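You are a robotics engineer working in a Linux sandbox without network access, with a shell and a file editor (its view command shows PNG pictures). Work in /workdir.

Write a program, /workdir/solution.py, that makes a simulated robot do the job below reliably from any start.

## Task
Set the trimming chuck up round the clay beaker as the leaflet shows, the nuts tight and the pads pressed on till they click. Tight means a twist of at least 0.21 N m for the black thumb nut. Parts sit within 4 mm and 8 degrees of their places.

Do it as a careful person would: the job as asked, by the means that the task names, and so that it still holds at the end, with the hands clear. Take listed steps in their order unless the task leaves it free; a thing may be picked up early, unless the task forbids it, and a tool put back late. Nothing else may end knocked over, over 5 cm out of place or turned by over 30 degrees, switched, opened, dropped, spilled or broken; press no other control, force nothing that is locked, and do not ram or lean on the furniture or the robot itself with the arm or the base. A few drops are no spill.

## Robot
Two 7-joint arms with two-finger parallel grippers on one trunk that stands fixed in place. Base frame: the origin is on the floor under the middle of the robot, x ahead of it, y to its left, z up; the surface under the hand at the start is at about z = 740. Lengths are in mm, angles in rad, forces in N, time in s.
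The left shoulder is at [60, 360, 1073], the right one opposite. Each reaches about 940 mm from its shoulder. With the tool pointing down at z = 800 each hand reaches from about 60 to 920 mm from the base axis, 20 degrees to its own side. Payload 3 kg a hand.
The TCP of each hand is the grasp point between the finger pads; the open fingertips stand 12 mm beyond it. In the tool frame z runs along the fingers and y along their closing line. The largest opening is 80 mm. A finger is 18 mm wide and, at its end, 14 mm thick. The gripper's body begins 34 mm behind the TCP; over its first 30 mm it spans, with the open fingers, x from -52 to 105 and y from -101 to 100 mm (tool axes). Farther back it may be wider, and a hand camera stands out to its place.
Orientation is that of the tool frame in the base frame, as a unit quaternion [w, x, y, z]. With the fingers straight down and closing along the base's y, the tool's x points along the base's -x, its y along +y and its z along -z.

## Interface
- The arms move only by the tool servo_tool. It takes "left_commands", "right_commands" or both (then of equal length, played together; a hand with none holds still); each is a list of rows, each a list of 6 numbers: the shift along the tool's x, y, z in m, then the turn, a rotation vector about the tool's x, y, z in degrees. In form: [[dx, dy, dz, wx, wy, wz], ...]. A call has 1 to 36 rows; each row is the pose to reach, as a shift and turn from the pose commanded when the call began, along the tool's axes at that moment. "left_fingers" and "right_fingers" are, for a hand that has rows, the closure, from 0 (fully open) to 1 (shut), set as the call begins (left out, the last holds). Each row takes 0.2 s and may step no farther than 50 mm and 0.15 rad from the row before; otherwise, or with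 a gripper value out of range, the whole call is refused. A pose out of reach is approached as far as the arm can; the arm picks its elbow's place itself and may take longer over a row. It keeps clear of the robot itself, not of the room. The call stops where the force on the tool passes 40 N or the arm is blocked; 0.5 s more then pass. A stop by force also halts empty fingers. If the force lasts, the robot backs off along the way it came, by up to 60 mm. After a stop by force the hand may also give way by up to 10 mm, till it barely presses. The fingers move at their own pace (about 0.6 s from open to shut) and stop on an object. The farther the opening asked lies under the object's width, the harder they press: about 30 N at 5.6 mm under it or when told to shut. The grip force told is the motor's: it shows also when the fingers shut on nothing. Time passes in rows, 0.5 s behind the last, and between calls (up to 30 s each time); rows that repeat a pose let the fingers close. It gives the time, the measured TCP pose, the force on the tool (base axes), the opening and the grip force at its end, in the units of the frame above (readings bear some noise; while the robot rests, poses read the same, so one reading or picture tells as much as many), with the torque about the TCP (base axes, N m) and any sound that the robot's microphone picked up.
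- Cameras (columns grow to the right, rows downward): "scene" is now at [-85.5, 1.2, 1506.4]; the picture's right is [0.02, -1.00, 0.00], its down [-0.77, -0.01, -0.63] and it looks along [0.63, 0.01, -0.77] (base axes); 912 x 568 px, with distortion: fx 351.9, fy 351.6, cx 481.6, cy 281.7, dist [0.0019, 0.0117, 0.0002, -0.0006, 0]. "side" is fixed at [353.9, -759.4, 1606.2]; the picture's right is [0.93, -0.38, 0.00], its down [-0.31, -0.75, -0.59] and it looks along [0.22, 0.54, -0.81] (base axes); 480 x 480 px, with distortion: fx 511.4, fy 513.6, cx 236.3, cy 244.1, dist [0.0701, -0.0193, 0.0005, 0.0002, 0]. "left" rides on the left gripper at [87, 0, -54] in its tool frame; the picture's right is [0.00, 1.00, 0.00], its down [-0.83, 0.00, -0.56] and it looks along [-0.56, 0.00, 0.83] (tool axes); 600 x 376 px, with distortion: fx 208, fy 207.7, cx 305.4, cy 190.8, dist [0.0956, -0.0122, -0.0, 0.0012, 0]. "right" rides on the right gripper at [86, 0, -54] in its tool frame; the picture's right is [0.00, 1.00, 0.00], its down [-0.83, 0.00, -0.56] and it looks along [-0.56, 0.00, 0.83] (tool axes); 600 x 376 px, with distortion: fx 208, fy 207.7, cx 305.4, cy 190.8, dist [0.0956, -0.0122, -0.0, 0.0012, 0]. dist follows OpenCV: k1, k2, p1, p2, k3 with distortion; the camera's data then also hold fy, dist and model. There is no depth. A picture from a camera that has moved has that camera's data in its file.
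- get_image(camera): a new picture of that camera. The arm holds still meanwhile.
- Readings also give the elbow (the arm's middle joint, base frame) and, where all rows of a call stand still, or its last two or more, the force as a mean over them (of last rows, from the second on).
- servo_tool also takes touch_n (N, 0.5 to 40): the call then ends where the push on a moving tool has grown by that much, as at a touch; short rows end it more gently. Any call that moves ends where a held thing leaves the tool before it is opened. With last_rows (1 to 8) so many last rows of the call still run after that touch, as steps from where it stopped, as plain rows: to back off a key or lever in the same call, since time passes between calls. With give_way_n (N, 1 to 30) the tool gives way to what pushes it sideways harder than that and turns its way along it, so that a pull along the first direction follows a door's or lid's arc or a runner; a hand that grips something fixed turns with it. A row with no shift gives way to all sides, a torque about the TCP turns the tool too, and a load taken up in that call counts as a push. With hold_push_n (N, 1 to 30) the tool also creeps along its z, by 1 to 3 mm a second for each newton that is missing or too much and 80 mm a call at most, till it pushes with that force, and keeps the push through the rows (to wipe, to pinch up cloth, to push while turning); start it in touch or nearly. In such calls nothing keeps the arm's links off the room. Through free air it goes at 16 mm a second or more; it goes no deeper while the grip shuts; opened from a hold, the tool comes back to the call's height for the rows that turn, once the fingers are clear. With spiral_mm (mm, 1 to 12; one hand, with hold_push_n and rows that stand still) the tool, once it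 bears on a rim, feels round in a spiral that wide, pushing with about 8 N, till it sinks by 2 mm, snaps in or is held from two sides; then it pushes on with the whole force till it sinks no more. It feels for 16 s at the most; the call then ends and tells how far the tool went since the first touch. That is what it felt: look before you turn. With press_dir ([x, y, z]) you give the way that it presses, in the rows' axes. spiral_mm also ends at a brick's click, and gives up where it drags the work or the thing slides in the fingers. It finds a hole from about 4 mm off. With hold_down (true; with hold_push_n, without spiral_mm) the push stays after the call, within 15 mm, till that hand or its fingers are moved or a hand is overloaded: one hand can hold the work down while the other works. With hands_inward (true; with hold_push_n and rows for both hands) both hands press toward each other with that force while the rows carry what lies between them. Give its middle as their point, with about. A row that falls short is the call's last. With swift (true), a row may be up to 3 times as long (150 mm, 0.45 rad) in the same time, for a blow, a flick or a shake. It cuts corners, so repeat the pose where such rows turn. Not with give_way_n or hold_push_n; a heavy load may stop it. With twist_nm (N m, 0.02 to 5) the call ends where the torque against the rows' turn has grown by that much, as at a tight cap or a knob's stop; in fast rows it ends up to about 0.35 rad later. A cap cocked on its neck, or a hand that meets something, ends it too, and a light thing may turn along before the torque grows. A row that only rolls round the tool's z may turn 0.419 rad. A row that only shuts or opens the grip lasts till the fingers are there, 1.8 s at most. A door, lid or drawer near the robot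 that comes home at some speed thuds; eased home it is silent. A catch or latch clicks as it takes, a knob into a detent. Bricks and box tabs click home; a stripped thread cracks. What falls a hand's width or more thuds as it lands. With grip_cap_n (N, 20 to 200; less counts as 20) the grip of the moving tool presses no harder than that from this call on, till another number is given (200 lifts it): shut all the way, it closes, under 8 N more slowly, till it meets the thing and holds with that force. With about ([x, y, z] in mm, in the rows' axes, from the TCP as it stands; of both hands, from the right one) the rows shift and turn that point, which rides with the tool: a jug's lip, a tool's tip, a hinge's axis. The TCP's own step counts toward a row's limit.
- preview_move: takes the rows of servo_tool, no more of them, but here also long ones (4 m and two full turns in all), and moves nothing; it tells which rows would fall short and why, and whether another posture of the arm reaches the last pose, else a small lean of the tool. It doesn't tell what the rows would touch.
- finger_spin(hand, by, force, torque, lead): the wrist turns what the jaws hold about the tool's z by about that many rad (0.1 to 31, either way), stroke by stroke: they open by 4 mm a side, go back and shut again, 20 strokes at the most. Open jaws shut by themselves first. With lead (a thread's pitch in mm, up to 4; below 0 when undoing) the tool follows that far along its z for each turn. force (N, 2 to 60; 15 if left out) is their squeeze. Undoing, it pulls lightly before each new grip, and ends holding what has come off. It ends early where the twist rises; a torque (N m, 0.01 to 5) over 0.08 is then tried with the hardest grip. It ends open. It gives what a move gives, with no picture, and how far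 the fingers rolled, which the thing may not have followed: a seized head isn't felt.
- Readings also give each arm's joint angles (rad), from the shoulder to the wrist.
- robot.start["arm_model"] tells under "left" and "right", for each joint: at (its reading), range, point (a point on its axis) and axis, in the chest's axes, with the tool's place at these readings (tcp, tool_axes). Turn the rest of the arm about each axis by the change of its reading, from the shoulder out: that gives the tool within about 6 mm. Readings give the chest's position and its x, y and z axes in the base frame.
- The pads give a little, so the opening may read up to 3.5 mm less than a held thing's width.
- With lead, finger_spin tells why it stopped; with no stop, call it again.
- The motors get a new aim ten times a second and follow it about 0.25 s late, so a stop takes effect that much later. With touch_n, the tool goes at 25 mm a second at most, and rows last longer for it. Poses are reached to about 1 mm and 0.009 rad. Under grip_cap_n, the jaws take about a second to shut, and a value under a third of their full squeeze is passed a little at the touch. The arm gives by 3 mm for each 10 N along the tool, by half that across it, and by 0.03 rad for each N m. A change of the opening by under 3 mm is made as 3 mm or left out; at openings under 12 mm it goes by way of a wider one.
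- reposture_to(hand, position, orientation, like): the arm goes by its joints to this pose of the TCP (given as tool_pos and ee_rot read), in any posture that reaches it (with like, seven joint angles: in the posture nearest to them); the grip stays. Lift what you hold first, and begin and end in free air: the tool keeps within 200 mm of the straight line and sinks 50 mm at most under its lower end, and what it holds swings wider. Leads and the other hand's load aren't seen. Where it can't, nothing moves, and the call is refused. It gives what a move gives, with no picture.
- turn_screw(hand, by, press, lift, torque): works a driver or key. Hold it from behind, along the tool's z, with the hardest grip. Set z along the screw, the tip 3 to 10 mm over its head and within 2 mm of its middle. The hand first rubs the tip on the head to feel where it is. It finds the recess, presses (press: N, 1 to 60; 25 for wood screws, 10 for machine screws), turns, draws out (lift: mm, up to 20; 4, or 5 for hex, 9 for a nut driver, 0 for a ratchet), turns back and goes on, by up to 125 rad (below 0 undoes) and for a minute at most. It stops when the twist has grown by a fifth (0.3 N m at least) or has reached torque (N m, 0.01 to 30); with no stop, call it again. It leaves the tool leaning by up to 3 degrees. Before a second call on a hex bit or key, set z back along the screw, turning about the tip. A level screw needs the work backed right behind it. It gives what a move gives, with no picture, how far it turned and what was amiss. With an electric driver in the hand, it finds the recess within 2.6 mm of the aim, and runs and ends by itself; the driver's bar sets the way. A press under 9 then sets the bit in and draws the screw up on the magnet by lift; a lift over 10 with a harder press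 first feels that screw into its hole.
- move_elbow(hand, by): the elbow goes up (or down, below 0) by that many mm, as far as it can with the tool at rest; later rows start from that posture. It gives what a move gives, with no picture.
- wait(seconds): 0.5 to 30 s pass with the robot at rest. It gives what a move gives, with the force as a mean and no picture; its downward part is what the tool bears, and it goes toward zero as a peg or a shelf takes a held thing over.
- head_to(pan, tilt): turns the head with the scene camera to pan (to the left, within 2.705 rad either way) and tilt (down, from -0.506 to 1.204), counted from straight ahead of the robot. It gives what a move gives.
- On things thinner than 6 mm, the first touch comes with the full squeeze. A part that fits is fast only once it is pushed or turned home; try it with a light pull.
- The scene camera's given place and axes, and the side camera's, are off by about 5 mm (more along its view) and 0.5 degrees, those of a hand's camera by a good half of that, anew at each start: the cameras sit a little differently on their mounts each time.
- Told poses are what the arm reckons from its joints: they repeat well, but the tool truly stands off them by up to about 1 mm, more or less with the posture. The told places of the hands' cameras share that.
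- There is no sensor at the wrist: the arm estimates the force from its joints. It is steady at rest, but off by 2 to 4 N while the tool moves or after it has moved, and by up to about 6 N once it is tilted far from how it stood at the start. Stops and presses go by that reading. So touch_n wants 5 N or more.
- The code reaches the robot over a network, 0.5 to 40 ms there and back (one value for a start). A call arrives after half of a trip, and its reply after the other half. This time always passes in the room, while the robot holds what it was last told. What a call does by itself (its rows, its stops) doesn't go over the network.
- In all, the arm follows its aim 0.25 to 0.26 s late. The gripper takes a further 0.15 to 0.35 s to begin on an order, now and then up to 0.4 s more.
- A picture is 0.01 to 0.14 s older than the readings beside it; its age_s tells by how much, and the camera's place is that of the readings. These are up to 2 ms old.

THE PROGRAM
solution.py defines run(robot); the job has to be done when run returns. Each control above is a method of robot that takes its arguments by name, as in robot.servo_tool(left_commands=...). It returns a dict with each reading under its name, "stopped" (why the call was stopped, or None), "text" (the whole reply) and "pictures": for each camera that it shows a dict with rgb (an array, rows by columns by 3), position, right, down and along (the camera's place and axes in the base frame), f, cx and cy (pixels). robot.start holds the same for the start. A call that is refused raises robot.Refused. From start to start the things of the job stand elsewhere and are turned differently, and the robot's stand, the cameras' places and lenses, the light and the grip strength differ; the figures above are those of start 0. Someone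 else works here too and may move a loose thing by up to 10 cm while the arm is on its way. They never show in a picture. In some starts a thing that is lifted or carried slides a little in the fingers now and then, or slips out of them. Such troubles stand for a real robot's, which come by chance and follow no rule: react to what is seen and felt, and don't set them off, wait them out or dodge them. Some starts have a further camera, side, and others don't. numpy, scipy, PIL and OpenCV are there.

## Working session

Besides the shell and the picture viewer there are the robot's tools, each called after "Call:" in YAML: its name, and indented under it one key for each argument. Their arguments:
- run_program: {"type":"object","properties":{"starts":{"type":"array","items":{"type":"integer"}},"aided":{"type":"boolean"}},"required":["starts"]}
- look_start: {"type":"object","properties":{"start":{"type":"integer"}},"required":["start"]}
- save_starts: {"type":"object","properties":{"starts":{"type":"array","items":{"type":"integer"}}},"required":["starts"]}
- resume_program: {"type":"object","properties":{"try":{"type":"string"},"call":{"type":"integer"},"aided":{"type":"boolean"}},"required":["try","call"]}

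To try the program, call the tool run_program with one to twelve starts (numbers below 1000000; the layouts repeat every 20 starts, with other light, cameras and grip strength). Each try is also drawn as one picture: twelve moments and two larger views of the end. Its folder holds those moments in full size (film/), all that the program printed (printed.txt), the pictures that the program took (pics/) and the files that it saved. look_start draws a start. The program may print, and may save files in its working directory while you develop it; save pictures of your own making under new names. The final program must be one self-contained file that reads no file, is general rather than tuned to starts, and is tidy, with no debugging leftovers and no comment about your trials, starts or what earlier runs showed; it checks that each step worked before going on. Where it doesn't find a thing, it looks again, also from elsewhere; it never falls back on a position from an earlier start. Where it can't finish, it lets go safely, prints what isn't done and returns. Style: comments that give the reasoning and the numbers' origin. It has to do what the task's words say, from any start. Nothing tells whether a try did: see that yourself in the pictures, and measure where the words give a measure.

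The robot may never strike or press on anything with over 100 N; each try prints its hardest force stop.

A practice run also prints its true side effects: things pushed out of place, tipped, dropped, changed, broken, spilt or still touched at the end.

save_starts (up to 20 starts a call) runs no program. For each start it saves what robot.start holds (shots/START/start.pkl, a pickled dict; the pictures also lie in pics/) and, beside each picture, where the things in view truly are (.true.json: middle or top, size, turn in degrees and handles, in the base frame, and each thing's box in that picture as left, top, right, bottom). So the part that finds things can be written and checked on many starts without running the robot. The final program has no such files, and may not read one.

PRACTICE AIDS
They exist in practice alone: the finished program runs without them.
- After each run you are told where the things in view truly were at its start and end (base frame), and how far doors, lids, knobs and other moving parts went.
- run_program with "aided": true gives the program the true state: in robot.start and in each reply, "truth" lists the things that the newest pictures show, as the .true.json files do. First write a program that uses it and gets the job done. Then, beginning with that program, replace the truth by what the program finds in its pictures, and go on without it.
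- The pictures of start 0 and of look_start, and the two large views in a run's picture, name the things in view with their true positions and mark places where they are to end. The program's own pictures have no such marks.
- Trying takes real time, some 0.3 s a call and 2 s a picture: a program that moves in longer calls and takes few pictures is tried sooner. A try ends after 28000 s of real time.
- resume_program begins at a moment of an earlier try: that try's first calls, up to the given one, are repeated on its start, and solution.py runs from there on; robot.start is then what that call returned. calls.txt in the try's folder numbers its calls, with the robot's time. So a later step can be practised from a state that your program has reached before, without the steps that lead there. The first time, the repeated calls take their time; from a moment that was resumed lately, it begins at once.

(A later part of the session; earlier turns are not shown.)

```bash
cd /workdir && ls && wc -l src/*.py
```

```text
ba.py
build.py
col.py
collect.py
crops.py
data
dbg.py
dev.py
exp1.py
exp2.py
exp3.py
fit0.py
keep
lib0.py
meas.py
mont.py
pics
rep.py
runs
shim.py
shots
shp.py
solution.py
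src
start0
t_cache.py
t_find.py
t_plan.py
t_plate.py
tmp
vw.py
   263 src/10_geometry.py
   120 src/20_parts.py
   261 src/30_vision.py
   178 src/40_arm.py
   321 src/50_finding.py
   259 src/60_planning.py
   140 src/70_looking.py
   369 src/80_job.py
  1911 total
```

```bash
cd /workdir && cat src/80_job.py
```

```text
# ----------------------------------------------------------------------------
# The job
# ----------------------------------------------------------------------------

class Place:
    """Where a part goes: its pose on a host, and how far over that its foot first meets something."""

    def __init__(self, kind, host, local, depth):
        self.kind, self.host, self.local, self.depth = kind, host, local, depth

    @property
    def frame(self):
        """The part comes straight down to the mouth, even where the host leans a little."""
        mouth = to_world(self.host.frame, self.local[:3, 3] + self.depth * Z)
        return pose(mouth - self.depth * Z, turn(Z, heading(self.host.frame[:3, 0])) @ self.local[:3, :3])


THREAD_PITCH, THREAD_LENGTH = 1.25, 7.0  # a nut drops over the stud's tip, and is then screwed down this far
TWIST_PER_DEGREE = 1 / np.degrees(0.03)  # N m for each degree by which the wrist gives way
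# How far the play in its seat lets a fitted part shift (mm) and turn (degrees), about the base axes.
PLAY = {JAW: ((1, 1, 0.2), (0.2, 0.2, 1.5)), POST: ((1.5, 1.5, 0.3), (2, 2, 0.1)), PAD: ((2, 2, 1), (2, 2, 0.1)),
        BEAKER: ((1.5, 1.5, 0.5), (1, 1, 0.1)), SPINNER: ((1.5, 1.5, 0.7), (1, 1, 0.1))}
SNUG = (0.7, 0.7, 1), (1.5, 1.5, 0.1)


def centred_hold(tool, part):
    """The part's pose in the tool frame once the pads have squared it to themselves and pushed it to the middle."""
    local = inverse(tool) @ part.frame
    across = local[:3, 1] if part.kind is JAW else unit(Y - local[:3, 2] * local[1, 2])
    local = pose(rotation=swing(across * np.sign(across[1]), Y)) @ local
    return shifted(local, -local[1, 3] * Y)


class Job(Lookout):

    def set_up_chuck(self):
        """The leaflet's steps 2 to 10. Heights count from the plate: mat 12, jaw 18, washer 4, beaker 82 to its recess."""
        self.get_bearings()
        self.persist(self.secure_beaker)
        plate = self.bench.plate
        # The far station leaves the least choice of grips, so it gets the first choice of parts.
        stations = sorted(STATIONS, key=lambda station: -(plate.frame @ station)[0, 0])

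        def on_pin(kind, height, depth=None):
            return Place(kind, plate, pose((SEAT + height) * Z), depth or PIN_HEIGHT - SEAT - height)

        def on_studs(kind, height, hole=0.0):
            return [Place(kind, plate, station @ pose((STUD_CIRCLE - hole, 0, SEAT + height)), STUD_HEIGHT - SEAT - height)
                    for station in stations]

        self.fit_part(on_pin(MAT, 0))
        self.fit_part(on_pin(CONE, 12))
        jaws = [self.fit_part(place) for place in on_studs(JAW, 0, JAW_STUD_HOLE)]
        for place in on_studs(WASHER, 18):
            self.fit_part(place)
        for place in on_studs(NUT, 22 + THREAD_LENGTH):
            self.persist(self.tighten, self.fit_part(place), place)
        posts = [self.fit_part(Place(POST, jaw, pose(JAW_POST_HOLE * X), 18)) for jaw in jaws]
        for post in posts:
            self.persist(self.click_home, self.fit_part(Place(PAD, post, pose(55 * Z), 15)))
        beaker = self.fit_part(on_pin(BEAKER, 12, depth=68))  # the pads' tops are the first that it could meet
        self.fit_part(Place(SPINNER, beaker, pose(82 * Z), 6))

    def persist(self, step, *arguments):
        """Repeats a step till it gives a result. After a mishap the hands are emptied and lost parts are sought."""
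        troubled = False
        for _ in range(10):
            try:
                if troubled:
                    self.empty_hands()
                    self.take_stock()
                    troubled = False
                if result := step(*arguments):
                    return result
            except (Mishap, self.robot.Refused) as mishap:
                print(f'Trying again: {mishap}.')
                troubled = True
        raise Unfinished('a step has failed ten times')

    def secure_beaker(self):
        """A beaker that stands over the board's edge may topple and roll off the bench, so it is moved in at once."""
        for part in list(self.bench.loose):
            on_table = self.bench.ground(part.skin) < BOARD_TOP
            if part.kind is BEAKER and part.axis[2] > 0.7 and 0.1 < on_table.mean() < 0.9:
                if plan := next(plans_to_shift(self.bench, self.arms, part, [np.eye(3)], shunned=[self.bench.plate]), None):
                    self.take(plan)
                    self.lay_down(plan)
        return True

    def fit_part(self, place):
        return self.persist(self.move_toward, place)

    def move_toward(self, place):
        """One move with a part: to the place, which gives the fitted part, or one that makes that possible."""
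        bench, kind = self.bench, place.kind
        parts = [body for body in bench.loose if body.kind is kind]
        if not parts:
            self.take_stock()
            parts = [body for body in bench.loose if body.kind is kind]
        if not parts:
            raise Unfinished(f'no {kind.name} is to be found')
        plans = [plan for part in parts if (plan := plan_either_way(bench, self.arms, part, place.frame))]
        if plans:
            plan = min(plans, key=lambda plan: plan.cost)
            spin = inverse(place.frame) @ plan.frame
            self.take(plan)
            self.put(plan.arm, place, spin)
            return self.confirm(plan.arm, place)
        plan = next(plans_to_prepare(bench, self.arms, parts, place.frame), None)
        if plan is None:
            raise Unfinished(f'the {kind.name} can not be gripped where it lies')
        self.take(plan)
        self.lay_down(plan)
        return None

    def take(self, plan):
        """Picks a part up, after a last look at whether it is still there."""
        arm, part, kind = plan.arm, plan.part, plan.part.kind
        back = unit(Z - plan.pick[:3, 1] * plan.pick[2, 1])  # upward between the pads
        above = (part.skin[:, 2].max() + 24 - plan.pick[2, 3]) * back
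        view, others = self.look_from(arm, shifted(plan.pick, above), plan.opening), self.bench.things(part)
        seen = fit(part, [view], springs((1.5, 1.5, 0.3), (0.7, 0.7, 2)), others)
        expected = Body(part.shape, part.frame)
        if Search(self.bench, kind, [view], others).score(seen, [view]) < part.least_score:
            self.inspect(part)
            if part not in self.bench.loose or np.linalg.norm(part.middle - expected.middle) > 2.5:
                raise Mishap(f'the {kind.name} is not where it was')
            seen = part
            self.travel(arm, shifted(plan.pick, above), plan.opening)
        pick, part.frame = seen.frame @ inverse(expected.frame) @ plan.pick, seen.frame

        arm.trim(shifted(pick, above - 6 * back))
        touched = arm.play(arm.path(arm.tool, pick, 5), touch_n=9)
        arrived = np.linalg.norm((arm.tool - pick)[:3, 3]) < 3
        if arrived:
            if not touched:
                arm.trim(pick)
            arm.grip(0, grip_cap_n=20 if kind is BEAKER else 200)  # the beaker is of unfired clay
        # The opening reads up to 3.5 mm under the width of what is held.
        if not arrived or not -4.5 < arm.opening - kind.width < 2:
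            self.bench.failed_picks.append(pick)
            arm.grip(plan.opening)
            arm.lift(above[2])
            self.inspect(part)
            raise Mishap(f'the fingers did not get round the {kind.name}')
        self.bench.loose.remove(part)
        arm.load = Body(part.shape, centred_hold(arm.tool, part), kind)
        for either in self.arms:
            either.heard.clear()
        arm.lift(26)

    def look_at_chuck(self, arm, *more):
        """A picture in which the plate, and the fitted parts named, are measured anew."""
        bench, view = self.bench, arm.look()
        screens = bench.things(bench.plate) + ([arm.held()] if arm.load else [])
        stiffness = springs((2, 2, 0.5), (0.1, 0.1, 1))
        plate = fit(bench.plate, [view], stiffness, screens)
        if agreement(plate, [view], screens) < 0.3:
            far = fit(bench.plate, [view], springs((10, 10, 0.5), (0.1, 0.1, 5)), screens, reaches=(14, 9, 6, 4, 3, 2, 1.3, 1))
            plate = max(plate, far, key=lambda body: agreement(body, [view], screens))
        bench.move_plate(plate.frame)
        for body in more:
            if body in bench.fitted:
                others = [other for other in screens + [bench.plate] if other is not body]
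                body.frame = fit(body, [view], springs(*PLAY.get(body.kind, SNUG)), others).frame
        return view

    def measure_hold(self, arm, view):
        """The part may have slid down or swung between the pads, but it can't have moved across them."""
        held, across = arm.held(), view.tool[:3, 1]
        if held.kind is PAD:  # the rubber gives in the grip
            held.shape = Shape(Squashed(*PAD.shape.solids, arm.load.frame[1, :3], min(arm.opening / PAD.width, 1)))
        down = unit(across * across[2] - Z)
        stiffness = springs((0.8, 0.5, 1.2), (0.5, 2, 0.5), np.column_stack([np.cross(across, down), across, down]))
        best = fit(held, [view], stiffness)
        starts = [Body(held.shape, moved(held.frame, np.r_[slide * down, swung * across], view.tool[:3, 3]), held.kind)
                  for slide in np.arange(0, 13, 2) for swung in (-18, -12, -6, 0, 6, 12, 18)]
        starts.sort(key=lambda body: -agreement(body, [view], coarse=True, slack=1.5))
        rival = max((fit(body, [view], stiffness, reaches=(2, 1.3, 1)) for body in starts[:6]),
                    key=lambda body: agreement(body, [view]))
        if agreement(rival, [view]) > agreement(best, [view]) + 0.07:
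            best = rival
        holds = arm.load.frame, inverse(view.tool) @ best.frame
        if np.linalg.norm((best.frame - held.frame)[:3, 3]) > 1:
            # An edge behind the part may pass for its own, so such a change must show against another background too.
            arm.lift(10)
            arm.play([arm.tool])
            view = arm.look()
            before, after = (agreement(Body(held.shape, view.tool @ hold), [view]) for hold in holds)
            if after < before + 0.05:
                return
        arm.load.frame = holds[1]

    def put(self, arm, place, spin=np.eye(4)):
        """Brings the held part down to the place and lets it go."""
        kind = arm.load.kind

        def goal(height):
            return shifted(place.frame @ spin @ inverse(arm.load.frame), height * Z)

        def left():
            return arm.tool[2, 3] - goal(0)[2, 3]

        self.travel(arm, goal(place.depth + 16))
        # The fingertips may land first; from up to 7 mm the part then drops home by itself.
        home = min(7.5, max(place.depth / 2, 3))
        for _ in range(3):
            for _ in range(3):
                arm.play([arm.tool])
                self.measure_hold(arm, self.look_at_chuck(arm, place.host))
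                if np.linalg.norm(strain_of(arm.tool, goal(place.depth + 4), np.zeros(3))) < 2.5:
                    break
                arm.move(goal(place.depth + 4), row_shift=6)
            arm.trim(goal(place.depth + 3))
            before = np.inf
            while before - 2 > left() > 1:  # the pace of a press varies, so it goes on while it makes way
                before = left()
                arm.press(-Z, 7, before / 10 + 1.5)
            if left() > home and place.depth:
                arm.press(-Z, 8, 7, spiral_mm=3)
            if left() < home:
                break
            arm.lift(max(place.depth + 8 - left(), 5))
        else:
            raise Mishap(f'the {kind.name} does not go home')
        arm.load = None
        arm.grip(kind.width + RELEASE)
        arm.lift(30)

    def confirm(self, arm, place):
        """Looks whether the part that was just let go sits in its place, and gives it if so."""
        kind = place.kind
        arm.play([arm.tool] * 2, min(kind.width + 25, FULL_OPENING))
        view, others = self.look_at_chuck(arm), self.bench.things()
        stiffness = springs(*PLAY.get(kind, SNUG))
        bodies = [fit(Body(kind.shape, shifted(place.frame, height * Z), kind), [view], stiffness, others)
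                  for height in np.arange(0, place.depth + 4, 3.5)]
        scores = [agreement(body, [view], others) - 0.08 * (index > 0) for index, body in enumerate(bodies)]
        part = bodies[np.argmax(scores)]
        if max(scores) < 0.22:
            raise Mishap(f'the {kind.name} is not to be seen in its place')
        if part.frame[2, 3] > place.frame[2, 3] + 3:
            self.bench.loose.append(part)
            raise Mishap(f'the {kind.name} is stuck on the way')
        self.bench.fitted.append(part)
        return part

    def lay_down(self, plan):
        part = Body(plan.part.shape, plan.frame, plan.part.kind)
        self.put(plan.arm, Place(part.kind, Body(None, np.eye(4)), plan.frame, 0))
        self.bench.loose.append(part)
        self.inspect(part)

    def empty_hands(self):
        for arm in self.arms:
            if arm.tool[2, 3] < self.OVER_ALL:
                arm.lift(20)
            if arm.load:
                part = arm.held()
                plan = next(plans_to_lay_down(self.bench, arm, part, arm.tool, arm.opening, [np.eye(3), turn(Y, 90)],
                                              free_spots(self.bench, part, ())), None)
                if plan is None:
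                    raise Unfinished(f'there is no room to put the {part.kind.name} down')
                self.lay_down(plan)

    def tighten(self, nut, place):
        """Screws the nut down stroke by stroke, till the wrist's give shows that it is tight."""
        def foot():
            return shifted(place.frame, -THREAD_LENGTH * Z)[:3, 3]

        strokes = plan_strokes(self.bench, self.arms, nut, foot())
        if strokes is None:
            raise Unfinished('no hand can turn the thumb nut')
        arm, pitch, first, last = strokes
        opened = NUT.width + 10

        def grip_at(yaw, sunk=0.0):
            return nut_grip(foot() - sunk * Z, yaw, pitch)

        def yaw_now():
            return first + (heading(arm.tool[:3, 1]) - 90 - first + 260) % 360 - 260

        def let_go():
            """Opens, goes back to the stroke's beginning, and gives the twist that the wrist sprang back from."""
            loaded = yaw_now()
            arm.grip(opened)
            sprung = loaded - yaw_now()
            arm.play([grip_at(yaw) for yaw in np.linspace(yaw_now(), first, int(abs(first - yaw_now()) / 8) + 2)[1:]])
            return sprung * TWIST_PER_DEGREE

        def take_hold():
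            arm.trim(grip_at(first))
            arm.grip(0, grip_cap_n=200)
            if not -4.5 < arm.opening - NUT.width < 2:
                arm.grip(opened)
                raise Mishap('the fingers missed the thumb nut')

        self.travel(arm, grip_at(first, -30), opened)
        arm.play([arm.tool])
        self.look_at_chuck(arm)
        arm.move(grip_at(first), row_shift=5, touch_n=9)
        turned, whole = 0, 360 * THREAD_LENGTH / THREAD_PITCH
        while turned < 2 * whole:
            take_hold()
            yaws = np.arange(first - 8, last - 1, -8)
            # Half a millimetre of push helps the thread to catch.
            stopped = arm.play([grip_at(yaw, 0.5 + THREAD_PITCH * (first - yaw) / 360) for yaw in yaws], twist_nm=0.3)
            turned += first - yaw_now()
            let_go()
            if stopped or turned > 1.1 * whole:
                take_hold()
                lags = [0.0]
                while lags[-1] - min(lags) < 0.65 and yaw_now() > max(last, first - 60):
                    before = yaw_now()
                    arm.play([pose(arm.tool[:3, 3], turn(Z, -3) @ arm.tool[:3, :3])] * 2)
                    lags.append(lags[-1] + 3 - (before - yaw_now()))
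                turned += first - yaw_now()
                if let_go() > 0.28:
                    break
        else:
            arm.lift(30)
            raise Mishap('the thumb nut does not get tight')
        arm.lift(30)
        arm.play([arm.tool] * 2, 60)
        view, others = self.look_at_chuck(arm), self.bench.things(nut)
        bodies = [fit(Body(NUT.shape, pose(foot() + height * Z), NUT), [view], springs(*SNUG), others) for height in (0, 3, 6)]
        nut.frame = max(bodies, key=lambda body: agreement(body, [view], others)).frame
        if nut.frame[2, 3] > foot()[2] + 2.5:
            raise Mishap('the thumb nut is stiff before it is down')
        return True

    def click_home(self, pad):
        """Presses the pad down with shut fingertips, harder and harder till it clicks. That may take 25 N."""
        def clicked():
            return any('snap' in sound or 'click' in sound for arm in self.arms for sound in arm.heard)

        if not clicked():
            arm, tool = plan_push(self.bench, self.arms, to_world(pad.frame, PAD.shape.high[2] * Z))
            self.travel(arm, shifted(tool, 20 * Z), 0)
            arm.move(shifted(tool, 4 * Z), row_shift=6)
            arm.trim(shifted(tool, 2 * Z))
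            for force in (14, 20, 25, 30, 30):
                if not clicked():
                    arm.press(-Z, force, 3)
            arm.lift(25)
        if not clicked():
            raise Mishap('the pad has not clicked')
        return True

    def finish(self):
        self.empty_hands()
        for arm in self.arms:
            self.park(arm)


def run(robot):
    job = Job(robot)
    try:
        job.set_up_chuck()
        print('The chuck is set up.')
    except (Unfinished, Mishap, robot.Refused) as reason:
        fitted = collections.Counter(body.kind.name for body in job.bench.fitted) if job.bench else {}
        print(f'Not finished: {reason}. Fitted so far: {dict(fitted)}.')
    try:
        job.finish()
    except (Unfinished, Mishap, robot.Refused) as reason:
        print(f'The hands could not be cleared: {reason}.')
```

```bash
cd /workdir && cat src/10_geometry.py src/20_parts.py
```

```text
import collections
import functools
import itertools

import cv2
import numpy as np
from scipy import linalg, ndimage, spatial, stats
from scipy.spatial.transform import Rotation

# ----------------------------------------------------------------------------
# Geometry. Lengths are in mm, angles in degrees; a pose is a 4 x 4 matrix.
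# ----------------------------------------------------------------------------

X, Y, Z = np.eye(3)


def unit(v):
    return v / np.maximum(np.linalg.norm(v, axis=-1, keepdims=True), 1e-9)


def turn(axis, degrees=1.0):
    """Rotation matrix about the axis by its length times the angle."""
    return Rotation.from_rotvec(np.radians(degrees) * np.asarray(axis, float)).as_matrix()


def turn_vector(matrix):
    return np.degrees(Rotation.from_matrix(matrix).as_rotvec())


def angle(a, b):
    return np.degrees(np.arccos(np.clip(np.sum(unit(a) * unit(b), -1), -1, 1)))


def heading(v):
    return np.degrees(np.arctan2(v[..., 1], v[..., 0]))


def swing(a, b):
    """The shortest rotation that takes direction a to direction b."""
    axis = np.cross(a, b)
    if np.linalg.norm(axis) < 1e-6:
        axis = np.cross(a, X if abs(a[0]) < 0.9 else Y)
    return turn(unit(axis), angle(a, b))


def pose(position=(0, 0, 0), rotation=np.eye(3)):
    result = np.eye(4)
    result[:3, :3], result[:3, 3] = rotation, position
    return result


def shifted(frame, by):
    return pose(frame[:3, 3] + by, frame[:3, :3])


def inverse(frame):
    return pose(-frame[:3, 3] @ frame[:3, :3], frame[:3, :3].T)


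def to_world(frame, points):
    return np.asarray(points) @ frame[:3, :3].T + frame[:3, 3]


def to_local(frame, points):
    return (np.asarray(points) - frame[:3, 3]) @ frame[:3, :3]


def steps(start, end, spacing):
    """Points in the middles of equal pieces of a line."""
    start, end = np.asarray(start, float), np.asarray(end, float)
    count = max(1, int(round(np.linalg.norm(end - start) / spacing + 0.03)))
    return start + (np.arange(count)[:, None] + 0.5) / count * (end - start)


# An edge is kept as samples: point, tangent, the normals of its two faces, and its kind.
# A smooth edge shows only where it is the outline, a crease also where both faces are seen.
SMOOTH, CREASE = 0, 1


def edge_samples(points, tangent, first, second, kind):
    columns = [np.broadcast_to(c, points.shape) for c in (points, tangent, first, second)]
    return np.column_stack(columns + [np.full(len(points), kind)])


class Lathe:
    """A solid of revolution; its outline is a list of (radius, height), counter-clockwise."""

    GRID, MARGIN = 0.25, 12.0

    def __init__(self, outline, at=(0, 0, 0)):
        self.outline, self.at = np.array(outline, float), np.array(at, float)
        radius, heights = self.outline[:, 0].max(), self.outline[:, 1]
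        self.low = self.at + (-radius, -radius, heights.min())
        self.high = self.at + (radius, radius, heights.max())
        self.table = None

    def edges(self, spacing, facets):
        start, end = self.outline, np.roll(self.outline, -1, 0)
        normals = unit((end - start)[:, ::-1] * (1, -1))

        def ring(rz, phi):
            return np.stack([rz[0] * np.cos(phi), rz[0] * np.sin(phi), rz[1] + 0 * phi], -1)

        found = []
        for i, corner in enumerate(start):
            if corner[0] > 0:
                count = max(12, int(round(2 * np.pi * corner[0] / spacing)))
                phi = np.arange(count) * 2 * np.pi / count
                kind = CREASE if angle(normals[i - 1], normals[i]) > 25 else SMOOTH
                found.append(edge_samples(self.at + ring(corner, phi), ring((1, 0), phi + np.pi / 2),
                                          ring(normals[i - 1], phi), ring(normals[i], phi), kind))
            if normals[i, 0] > 0.3:
                half = np.pi / facets
                phi = np.arange(facets) * 2 * half
                for rz in steps(corner, end[i], spacing):
                    found.append(edge_samples(self.at + ring(rz, phi), ring(unit(end[i] - corner), phi),
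                                              ring(normals[i], phi - half), ring(normals[i], phi + half), SMOOTH))
        return np.vstack(found)

    def distance(self, points):
        """Signed distance, looked up in a table over radius and height."""
        origin = np.array([0, self.outline[:, 1].min() - self.MARGIN])
        if self.table is None:
            corners = (self.outline - origin) / self.GRID
            inside = np.zeros((corners.max(0) + self.MARGIN / self.GRID).astype(int)[::-1], np.uint8)
            cv2.fillPoly(inside, [np.round(corners).astype(np.int32)], 1)
            self.table = self.GRID * (ndimage.distance_transform_edt(1 - inside)
                                      - np.maximum(ndimage.distance_transform_edt(inside) - 1, 0))
        p = points - self.at
        cell = np.stack([p[..., 2] - origin[1], np.hypot(p[..., 0], p[..., 1])], -1) / self.GRID
        held = np.clip(np.round(cell), 0, np.array(self.table.shape) - 1)
        index = held.astype(int)
        return np.where(np.abs(cell - held).max(-1) > 1,
                        self.MARGIN + self.GRID * np.linalg.norm(cell - held, axis=-1),
                        self.table[index[..., 0], index[..., 1]])


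class Block:
    """A box between two corners, in a frame of its own. Bores (x, radius) run along its z."""

    def __init__(self, low, high, frame=np.eye(4), bores=()):
        low, high = np.minimum(low, high), np.maximum(low, high)
        self.half, self.frame, self.bores = (high - low) / 2, frame @ pose((low + high) / 2), bores
        self.bore_origin = -(low + high) / 2 * X
        corners = to_world(self.frame, self.half * list(itertools.product((-1, 1), repeat=3)))
        self.low, self.high = corners.min(0), corners.max(0)

    def edges(self, spacing, facets):
        found = []
        for along, a, b in ((X, Y, Z), (Y, Z, X), (Z, X, Y)):
            for first, second in itertools.product((a, -a), (b, -b)):
                middle, reach = (first + second) * self.half, along * self.half
                found.append(edge_samples(steps(middle - reach, middle + reach, spacing), along, first, second, CREASE))
        for (x, radius), face in itertools.product(self.bores, (Z, -Z)):
            phi = np.arange(facets // 2) * 4 * np.pi / facets
            out = np.column_stack([np.cos(phi), np.sin(phi), 0 * phi])
            rim = self.bore_origin + x * X + radius * out + face * self.half
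            found.append(edge_samples(rim, np.cross(Z, out), face, face, CREASE))
        found = np.vstack(found)
        found[:, :12] = (found[:, :12].reshape(-1, 3) @ self.frame[:3, :3].T).reshape(-1, 12)
        found[:, :3] += self.frame[:3, 3]
        return found

    def distance(self, points):
        p = to_local(self.frame, points)
        over = np.abs(p) - self.half
        result = np.linalg.norm(np.maximum(over, 0), axis=-1) + np.minimum(over.max(-1), 0)
        for x, radius in self.bores:
            result = np.maximum(result, radius - np.hypot(p[..., 0] - self.bore_origin[0] - x, p[..., 1]))
        return result

    def skin(self, spacing):
        """Points all over the surface."""
        axes = [np.linspace(-h, h, int(np.ceil(2 * h / spacing)) + 1) for h in self.half]
        points = np.stack(np.meshgrid(*axes), -1).reshape(-1, 3)
        return to_world(self.frame, points[(np.abs(points) > self.half - 1e-6).any(1)])


class Squashed:
    """A solid, narrowed along a direction to a share of its width."""

    def __init__(self, solid, direction, share):
        self.solid, self.low, self.high = solid, solid.low, solid.high
        self.matrix = np.eye(3) - (1 - share) * np.outer(direction, direction)

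    def edges(self, spacing, facets):
        found = self.solid.edges(spacing, facets)
        return np.column_stack([found[:, :3] @ self.matrix, found[:, 3:]])

    def distance(self, points):
        return self.solid.distance(points @ np.linalg.inv(self.matrix))


class Heap:
    """Something crumpled, known only by the cells of a level grid that it covers. It rises from its border."""

    def __init__(self, grid, covered, slope):
        self.low, self.cell = grid[0, 0], grid[1, 0, 0] - grid[0, 0, 0]
        self.heights = slope * self.cell * ndimage.distance_transform_edt(covered)
        self.high = grid[-1, -1] + self.heights.max() * Z

    def distance(self, points):
        p = points - self.low
        i, j = (np.clip(np.round(p[..., k] / self.cell), 0, self.heights.shape[k] - 1).astype(int) for k in (0, 1))
        return np.where(self.heights[i, j] > 0, p[..., 2] - self.heights[i, j], np.inf)


class Shape:
    """A union of solids, with samples of its edges for fitting it to pictures."""

    def __init__(self, *solids, spacing=1.5):
        self.solids, self.spacing = solids, spacing
        self.low, self.high = np.min([s.low for s in solids], 0), np.max([s.high for s in solids], 0)
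        self.middle, self.radius = (self.low + self.high) / 2, np.linalg.norm(self.high - self.low) / 2
        self.sampled = {}

    def edges(self, coarse=False):
        if coarse not in self.sampled:
            spacing, facets = (2 * self.spacing, 24) if coarse else (self.spacing, 60)
            self.sampled[coarse] = np.vstack([s.edges(spacing, facets) for s in self.solids])
        return self.sampled[coarse]

    def hulls(self):
        """For each solid, the points that span it."""
        clouds = [solid.edges(self.spacing, 12)[:, :3] for solid in self.solids]
        return [cloud[spatial.ConvexHull(cloud).vertices] for cloud in clouds]

    def distance(self, points):
        return np.min([s.distance(points) for s in self.solids], 0)


class Body:
    """A shape somewhere in the room."""

    def __init__(self, shape, frame, kind=None):
        self.shape, self.frame, self.kind = shape, frame, kind
        self.least_score = 0.42  # what pictures must give for it to count as still there

    @property
    def middle(self):
        return to_world(self.frame, self.shape.middle)

    @property
    def axis(self):
        return self.frame[:3, 2]

    @property
    def skin(self):
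        return to_world(self.frame, self.shape.edges(coarse=True)[:, :3])

    def distance(self, points, within=np.inf):
        """Signed distance of the points; those clearly farther off than `within` get that value."""
        local = to_local(self.frame, points)
        near = ((local > self.shape.low - within) & (local < self.shape.high + within)).all(-1)
        result = np.full(local.shape[:-1], float(within))
        if near.any():
            result[near] = np.minimum(self.shape.distance(local[near]), within)
        return result


def clearance(points, bodies, within=15.0):
    return min([body.distance(points, within).min() for body in bodies], default=within)


# ----------------------------------------------------------------------------
# The kit and the gripper, as measured in pictures.
# A part's origin is the middle of its foot, and its z points up once it is set up.
# ----------------------------------------------------------------------------

TABLE_TOP, BOARD_TOP, PLATE_TOP = 740.0, 752.0, 780.7
SEAT = 1.3  # parts come to rest this far above the plate's top as the cameras see it
STUD_CIRCLE, STUD_HEIGHT, PIN_HEIGHT = 94.3, 44.5, 30.2
JAW_STUD_HOLE, JAW_POST_HOLE = 22.5, -29.1
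STATIONS = [pose(rotation=turn(Z, degrees)) for degrees in (0, 120, 240)]


def lathe(*outline):
    return Shape(Lathe(outline))


def rod(radius, height, at=(0, 0, 0)):
    return Lathe([(0, 0), (radius, 0), (radius, height - 1), (radius - 1, height), (0, height)], at)


PINS = [rod(4, PIN_HEIGHT)] + [rod(3.9, STUD_HEIGHT, to_world(station, STUD_CIRCLE * X)) for station in STATIONS]
RAILS = [Block((45.9, side * 15.4, 0), (109.6, side * 18, 5), station) for station in STATIONS for side in (1, -1)]
PINS_AND_RAILS = Shape(*PINS, *RAILS)
PLATE = Shape(Lathe([(0, -11.4), (120, -11.4), (120, 0), (0, 0)]), *PINS, *RAILS, spacing=3)


def ramp(value, low, high):
    return np.clip((value - low) / (high - low), 0, 1)


# How well a pixel fits a colour, from 0 to 1. Red and yellow are log ratios of red to green and of green
# to blue, with the plate as white (the bench's wood has about 0.17 and 0.22); light is the log ratio to the wood.
COLOURS = {
    'blue': lambda red, yellow, light: ramp(-yellow, 0.1, 0.3) * ramp(-red, 0, 0.15),
    'red': lambda red, yellow, light: ramp(red, 0.5, 0.7),
    'orange': lambda red, yellow, light: ramp(red, 0.35, 0.5),
    'brass': lambda red, yellow, light: ramp(yellow - red, 0.45, 0.7),
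    'tan': lambda red, yellow, light: (ramp(red + yellow, 0.55, 0.72) * ramp(-red, -0.7, -0.55)
                                       * ramp(red - yellow, -0.9, -0.7)),
    'grey': lambda red, yellow, light: ramp(-red - yellow, -0.27, -0.15) * ramp(yellow, -0.25, -0.12),
    'black': lambda red, yellow, light: COLOURS['grey'](red, yellow, light) * ramp(-light, -0.1, 0.2),
    'white': lambda red, yellow, light: np.maximum(ramp(-red - yellow, -0.42, -0.25) * ramp(light, 0.15, 0.4),
                                                   COLOURS['grey'](red, yellow, light) * ramp(light, -0.5, -0.2)),
}


class Kind:
    """A kind of part. The fingers hold it by a band of heights, where it is widest, with the TCP at one of `grips`."""

    def __init__(self, name, count, colour, shape, width, band, grips, reversible=False):
        self.name, self.count, self.colour, self.shape = name, count, colour, shape
        self.width, self.band, self.grips, self.reversible = width, band, grips, reversible


MAT = Kind('cork mat', 1, 'tan', lathe((4.6, 0), (28.8, 0), (28.8, 11), (4.6, 11)),
           width=58, band=(0, 12), grips=(14,), reversible=True)
CONE = Kind('cone', 1, 'tan', lathe((4.5, 0), (22.5, 0), (22.5, 12), (15.5, 36.8), (4.5, 36.8)),
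            width=45, band=(0, 13), grips=(15,))
JAW = Kind('jaw', 3, 'blue',
           Shape(Block((-40.5, -14, 0), (40.5, 14, 17.6), bores=((JAW_POST_HOLE, 5.3), (JAW_STUD_HOLE, 4.6)))),
           width=28, band=(0, 18), grips=(18.5,), reversible=True)
WASHER = Kind('washer', 3, 'white', lathe((5.1, 0), (12, 0), (12, 3.4), (5.1, 3.4)),
              width=24, band=(0, 4), grips=(10.5, 8), reversible=True)
NUT = Kind('thumb nut', 3, 'black', lathe((3.9, 0), (8.5, 0), (8.5, 5.8), (14.7, 5.8), (14.7, 16.7), (3.9, 16.7)),
           width=29, band=(6, 17), grips=(15,))
POST = Kind('post', 3, 'grey', lathe((0, 0), (3.8, 0), (4.85, 1.2), (4.85, 68.8), (3.8, 70), (0, 70)),
            width=10, band=(1, 69), grips=(58, 65, 46, 35, 24, 12, 5), reversible=True)
PAD = Kind('pad', 3, 'red',
           lathe((5.5, 0), (10, 0), (11.45, 0.8), (11.45, 21.9), (9.3, 26.1), (0, 26.1), (0, 16), (5.5, 16)),
           width=23, band=(1, 22), grips=(16, 22))
BEAKER = Kind('beaker', 1, 'grey',
              lathe((24.5, 0), (28.8, 0), (28.8, 76), (22, 88), (16.3, 88), (16.3, 82), (0, 82), (0, 76), (24.5, 72)),
              width=57.5, band=(0, 76), grips=(80, 68))
SPINNER = Kind('spinner', 1, 'brass',
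               lathe((0, 0), (14.1, 0), (14.1, 16.3), (12.6, 19.4), (7.9, 19.4), (6.5, 17.4), (0, 17.4)),
               width=28, band=(0, 16), grips=(19,))
STEEL = POST, WASHER

# The table and the kit's board, round the plate's middle, with the rack for the posts and the pegs for the washers.
TABLE_LOW, TABLE_HIGH = np.array([-220, -675]), np.array([550, 675])
BOARD_LOW, BOARD_HIGH = np.array([-180, -370]), np.array([140, 370])
RACK_HOLES = [(90, y, 0) for y in (-190, -245, -300)]
PEGS = [(15, y, 0) for y in (-170, -220, -270)]
RACK = Shape(Block((70, -324, 0), (110, -166, 22)))
PEG = lathe((0, 0), (7, 0), (7, 12), (3.5, 12), (3.5, 19), (0, 19))
# The leaflet is an A3 card that leans back by 34 degrees; the block is a little larger and steeper.
LEAFLET = Shape(Block((0, -225, 0), (40, 225, 315), pose(rotation=turn(Y, 31))), spacing=50)


@functools.cache
def fingers(opening):
    """Both fingers in the tool frame: the pads, and the shanks that splay out behind them."""
    pieces = ((9, 0, 14, -7, 12), (10, 4, 22, -20, -7), (11, 10, 27, -36, -20))
    return Shape(*[Block((-x, side * (opening / 2 + inner), back), (x, side * (opening / 2 + outer), front))
                   for x, inner, outer, back, front in pieces for side in (1, -1)])


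# The gripper's body, the box on its back, the camera, its stalk and the wrist's flange.
HAND = Shape(Block((-24, -102, -60), (24, 102, -34)), Block((-31, -102, -113), (31, 102, -60)),
             Block((-52, -17, -84), (-25, 17, -47)),
             Block((-14, -21, -14), (14, 21, 14), pose((95, 0, -67), turn(Y, -34))),
             Block((-40, -12, -8), (30, 12, 8), pose((62, 0, -82), turn(Y, -25))),
             Block((-42, -42, -160), (42, 42, -113)))
HAND_SKIN = np.vstack([block.skin(9) for block in HAND.solids])


@functools.cache
def finger_skin(opening):
    return np.vstack([block.skin(4.7) for block in fingers(opening).solids])


def finger_edges(opening):
    """The lines on the finger pads that the hand's own camera sees clearly, as edge samples."""
    lines = (((8.54, 1.5, 9.72), (8.54, 12, 9.72)), ((-8.54, 3, -5.56), (-8.54, 7, -5.56)),
             ((8.54, 9.46, -2.5), (8.54, 9.46, 10.5)), ((-7, 8.2, -5.56), (7, 8.2, -5.56)),
             ((8.54, 14.5, -2.5), (8.54, 14.3, 10.5)))
    ends = [(np.array(line) + opening / 2 * Y) * (1, side, 1) for line in lines for side in (1, -1)]
    return np.vstack([edge_samples(np.linspace(a, b, 10), unit(b - a), X, X, CREASE) for a, b in ends])
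```

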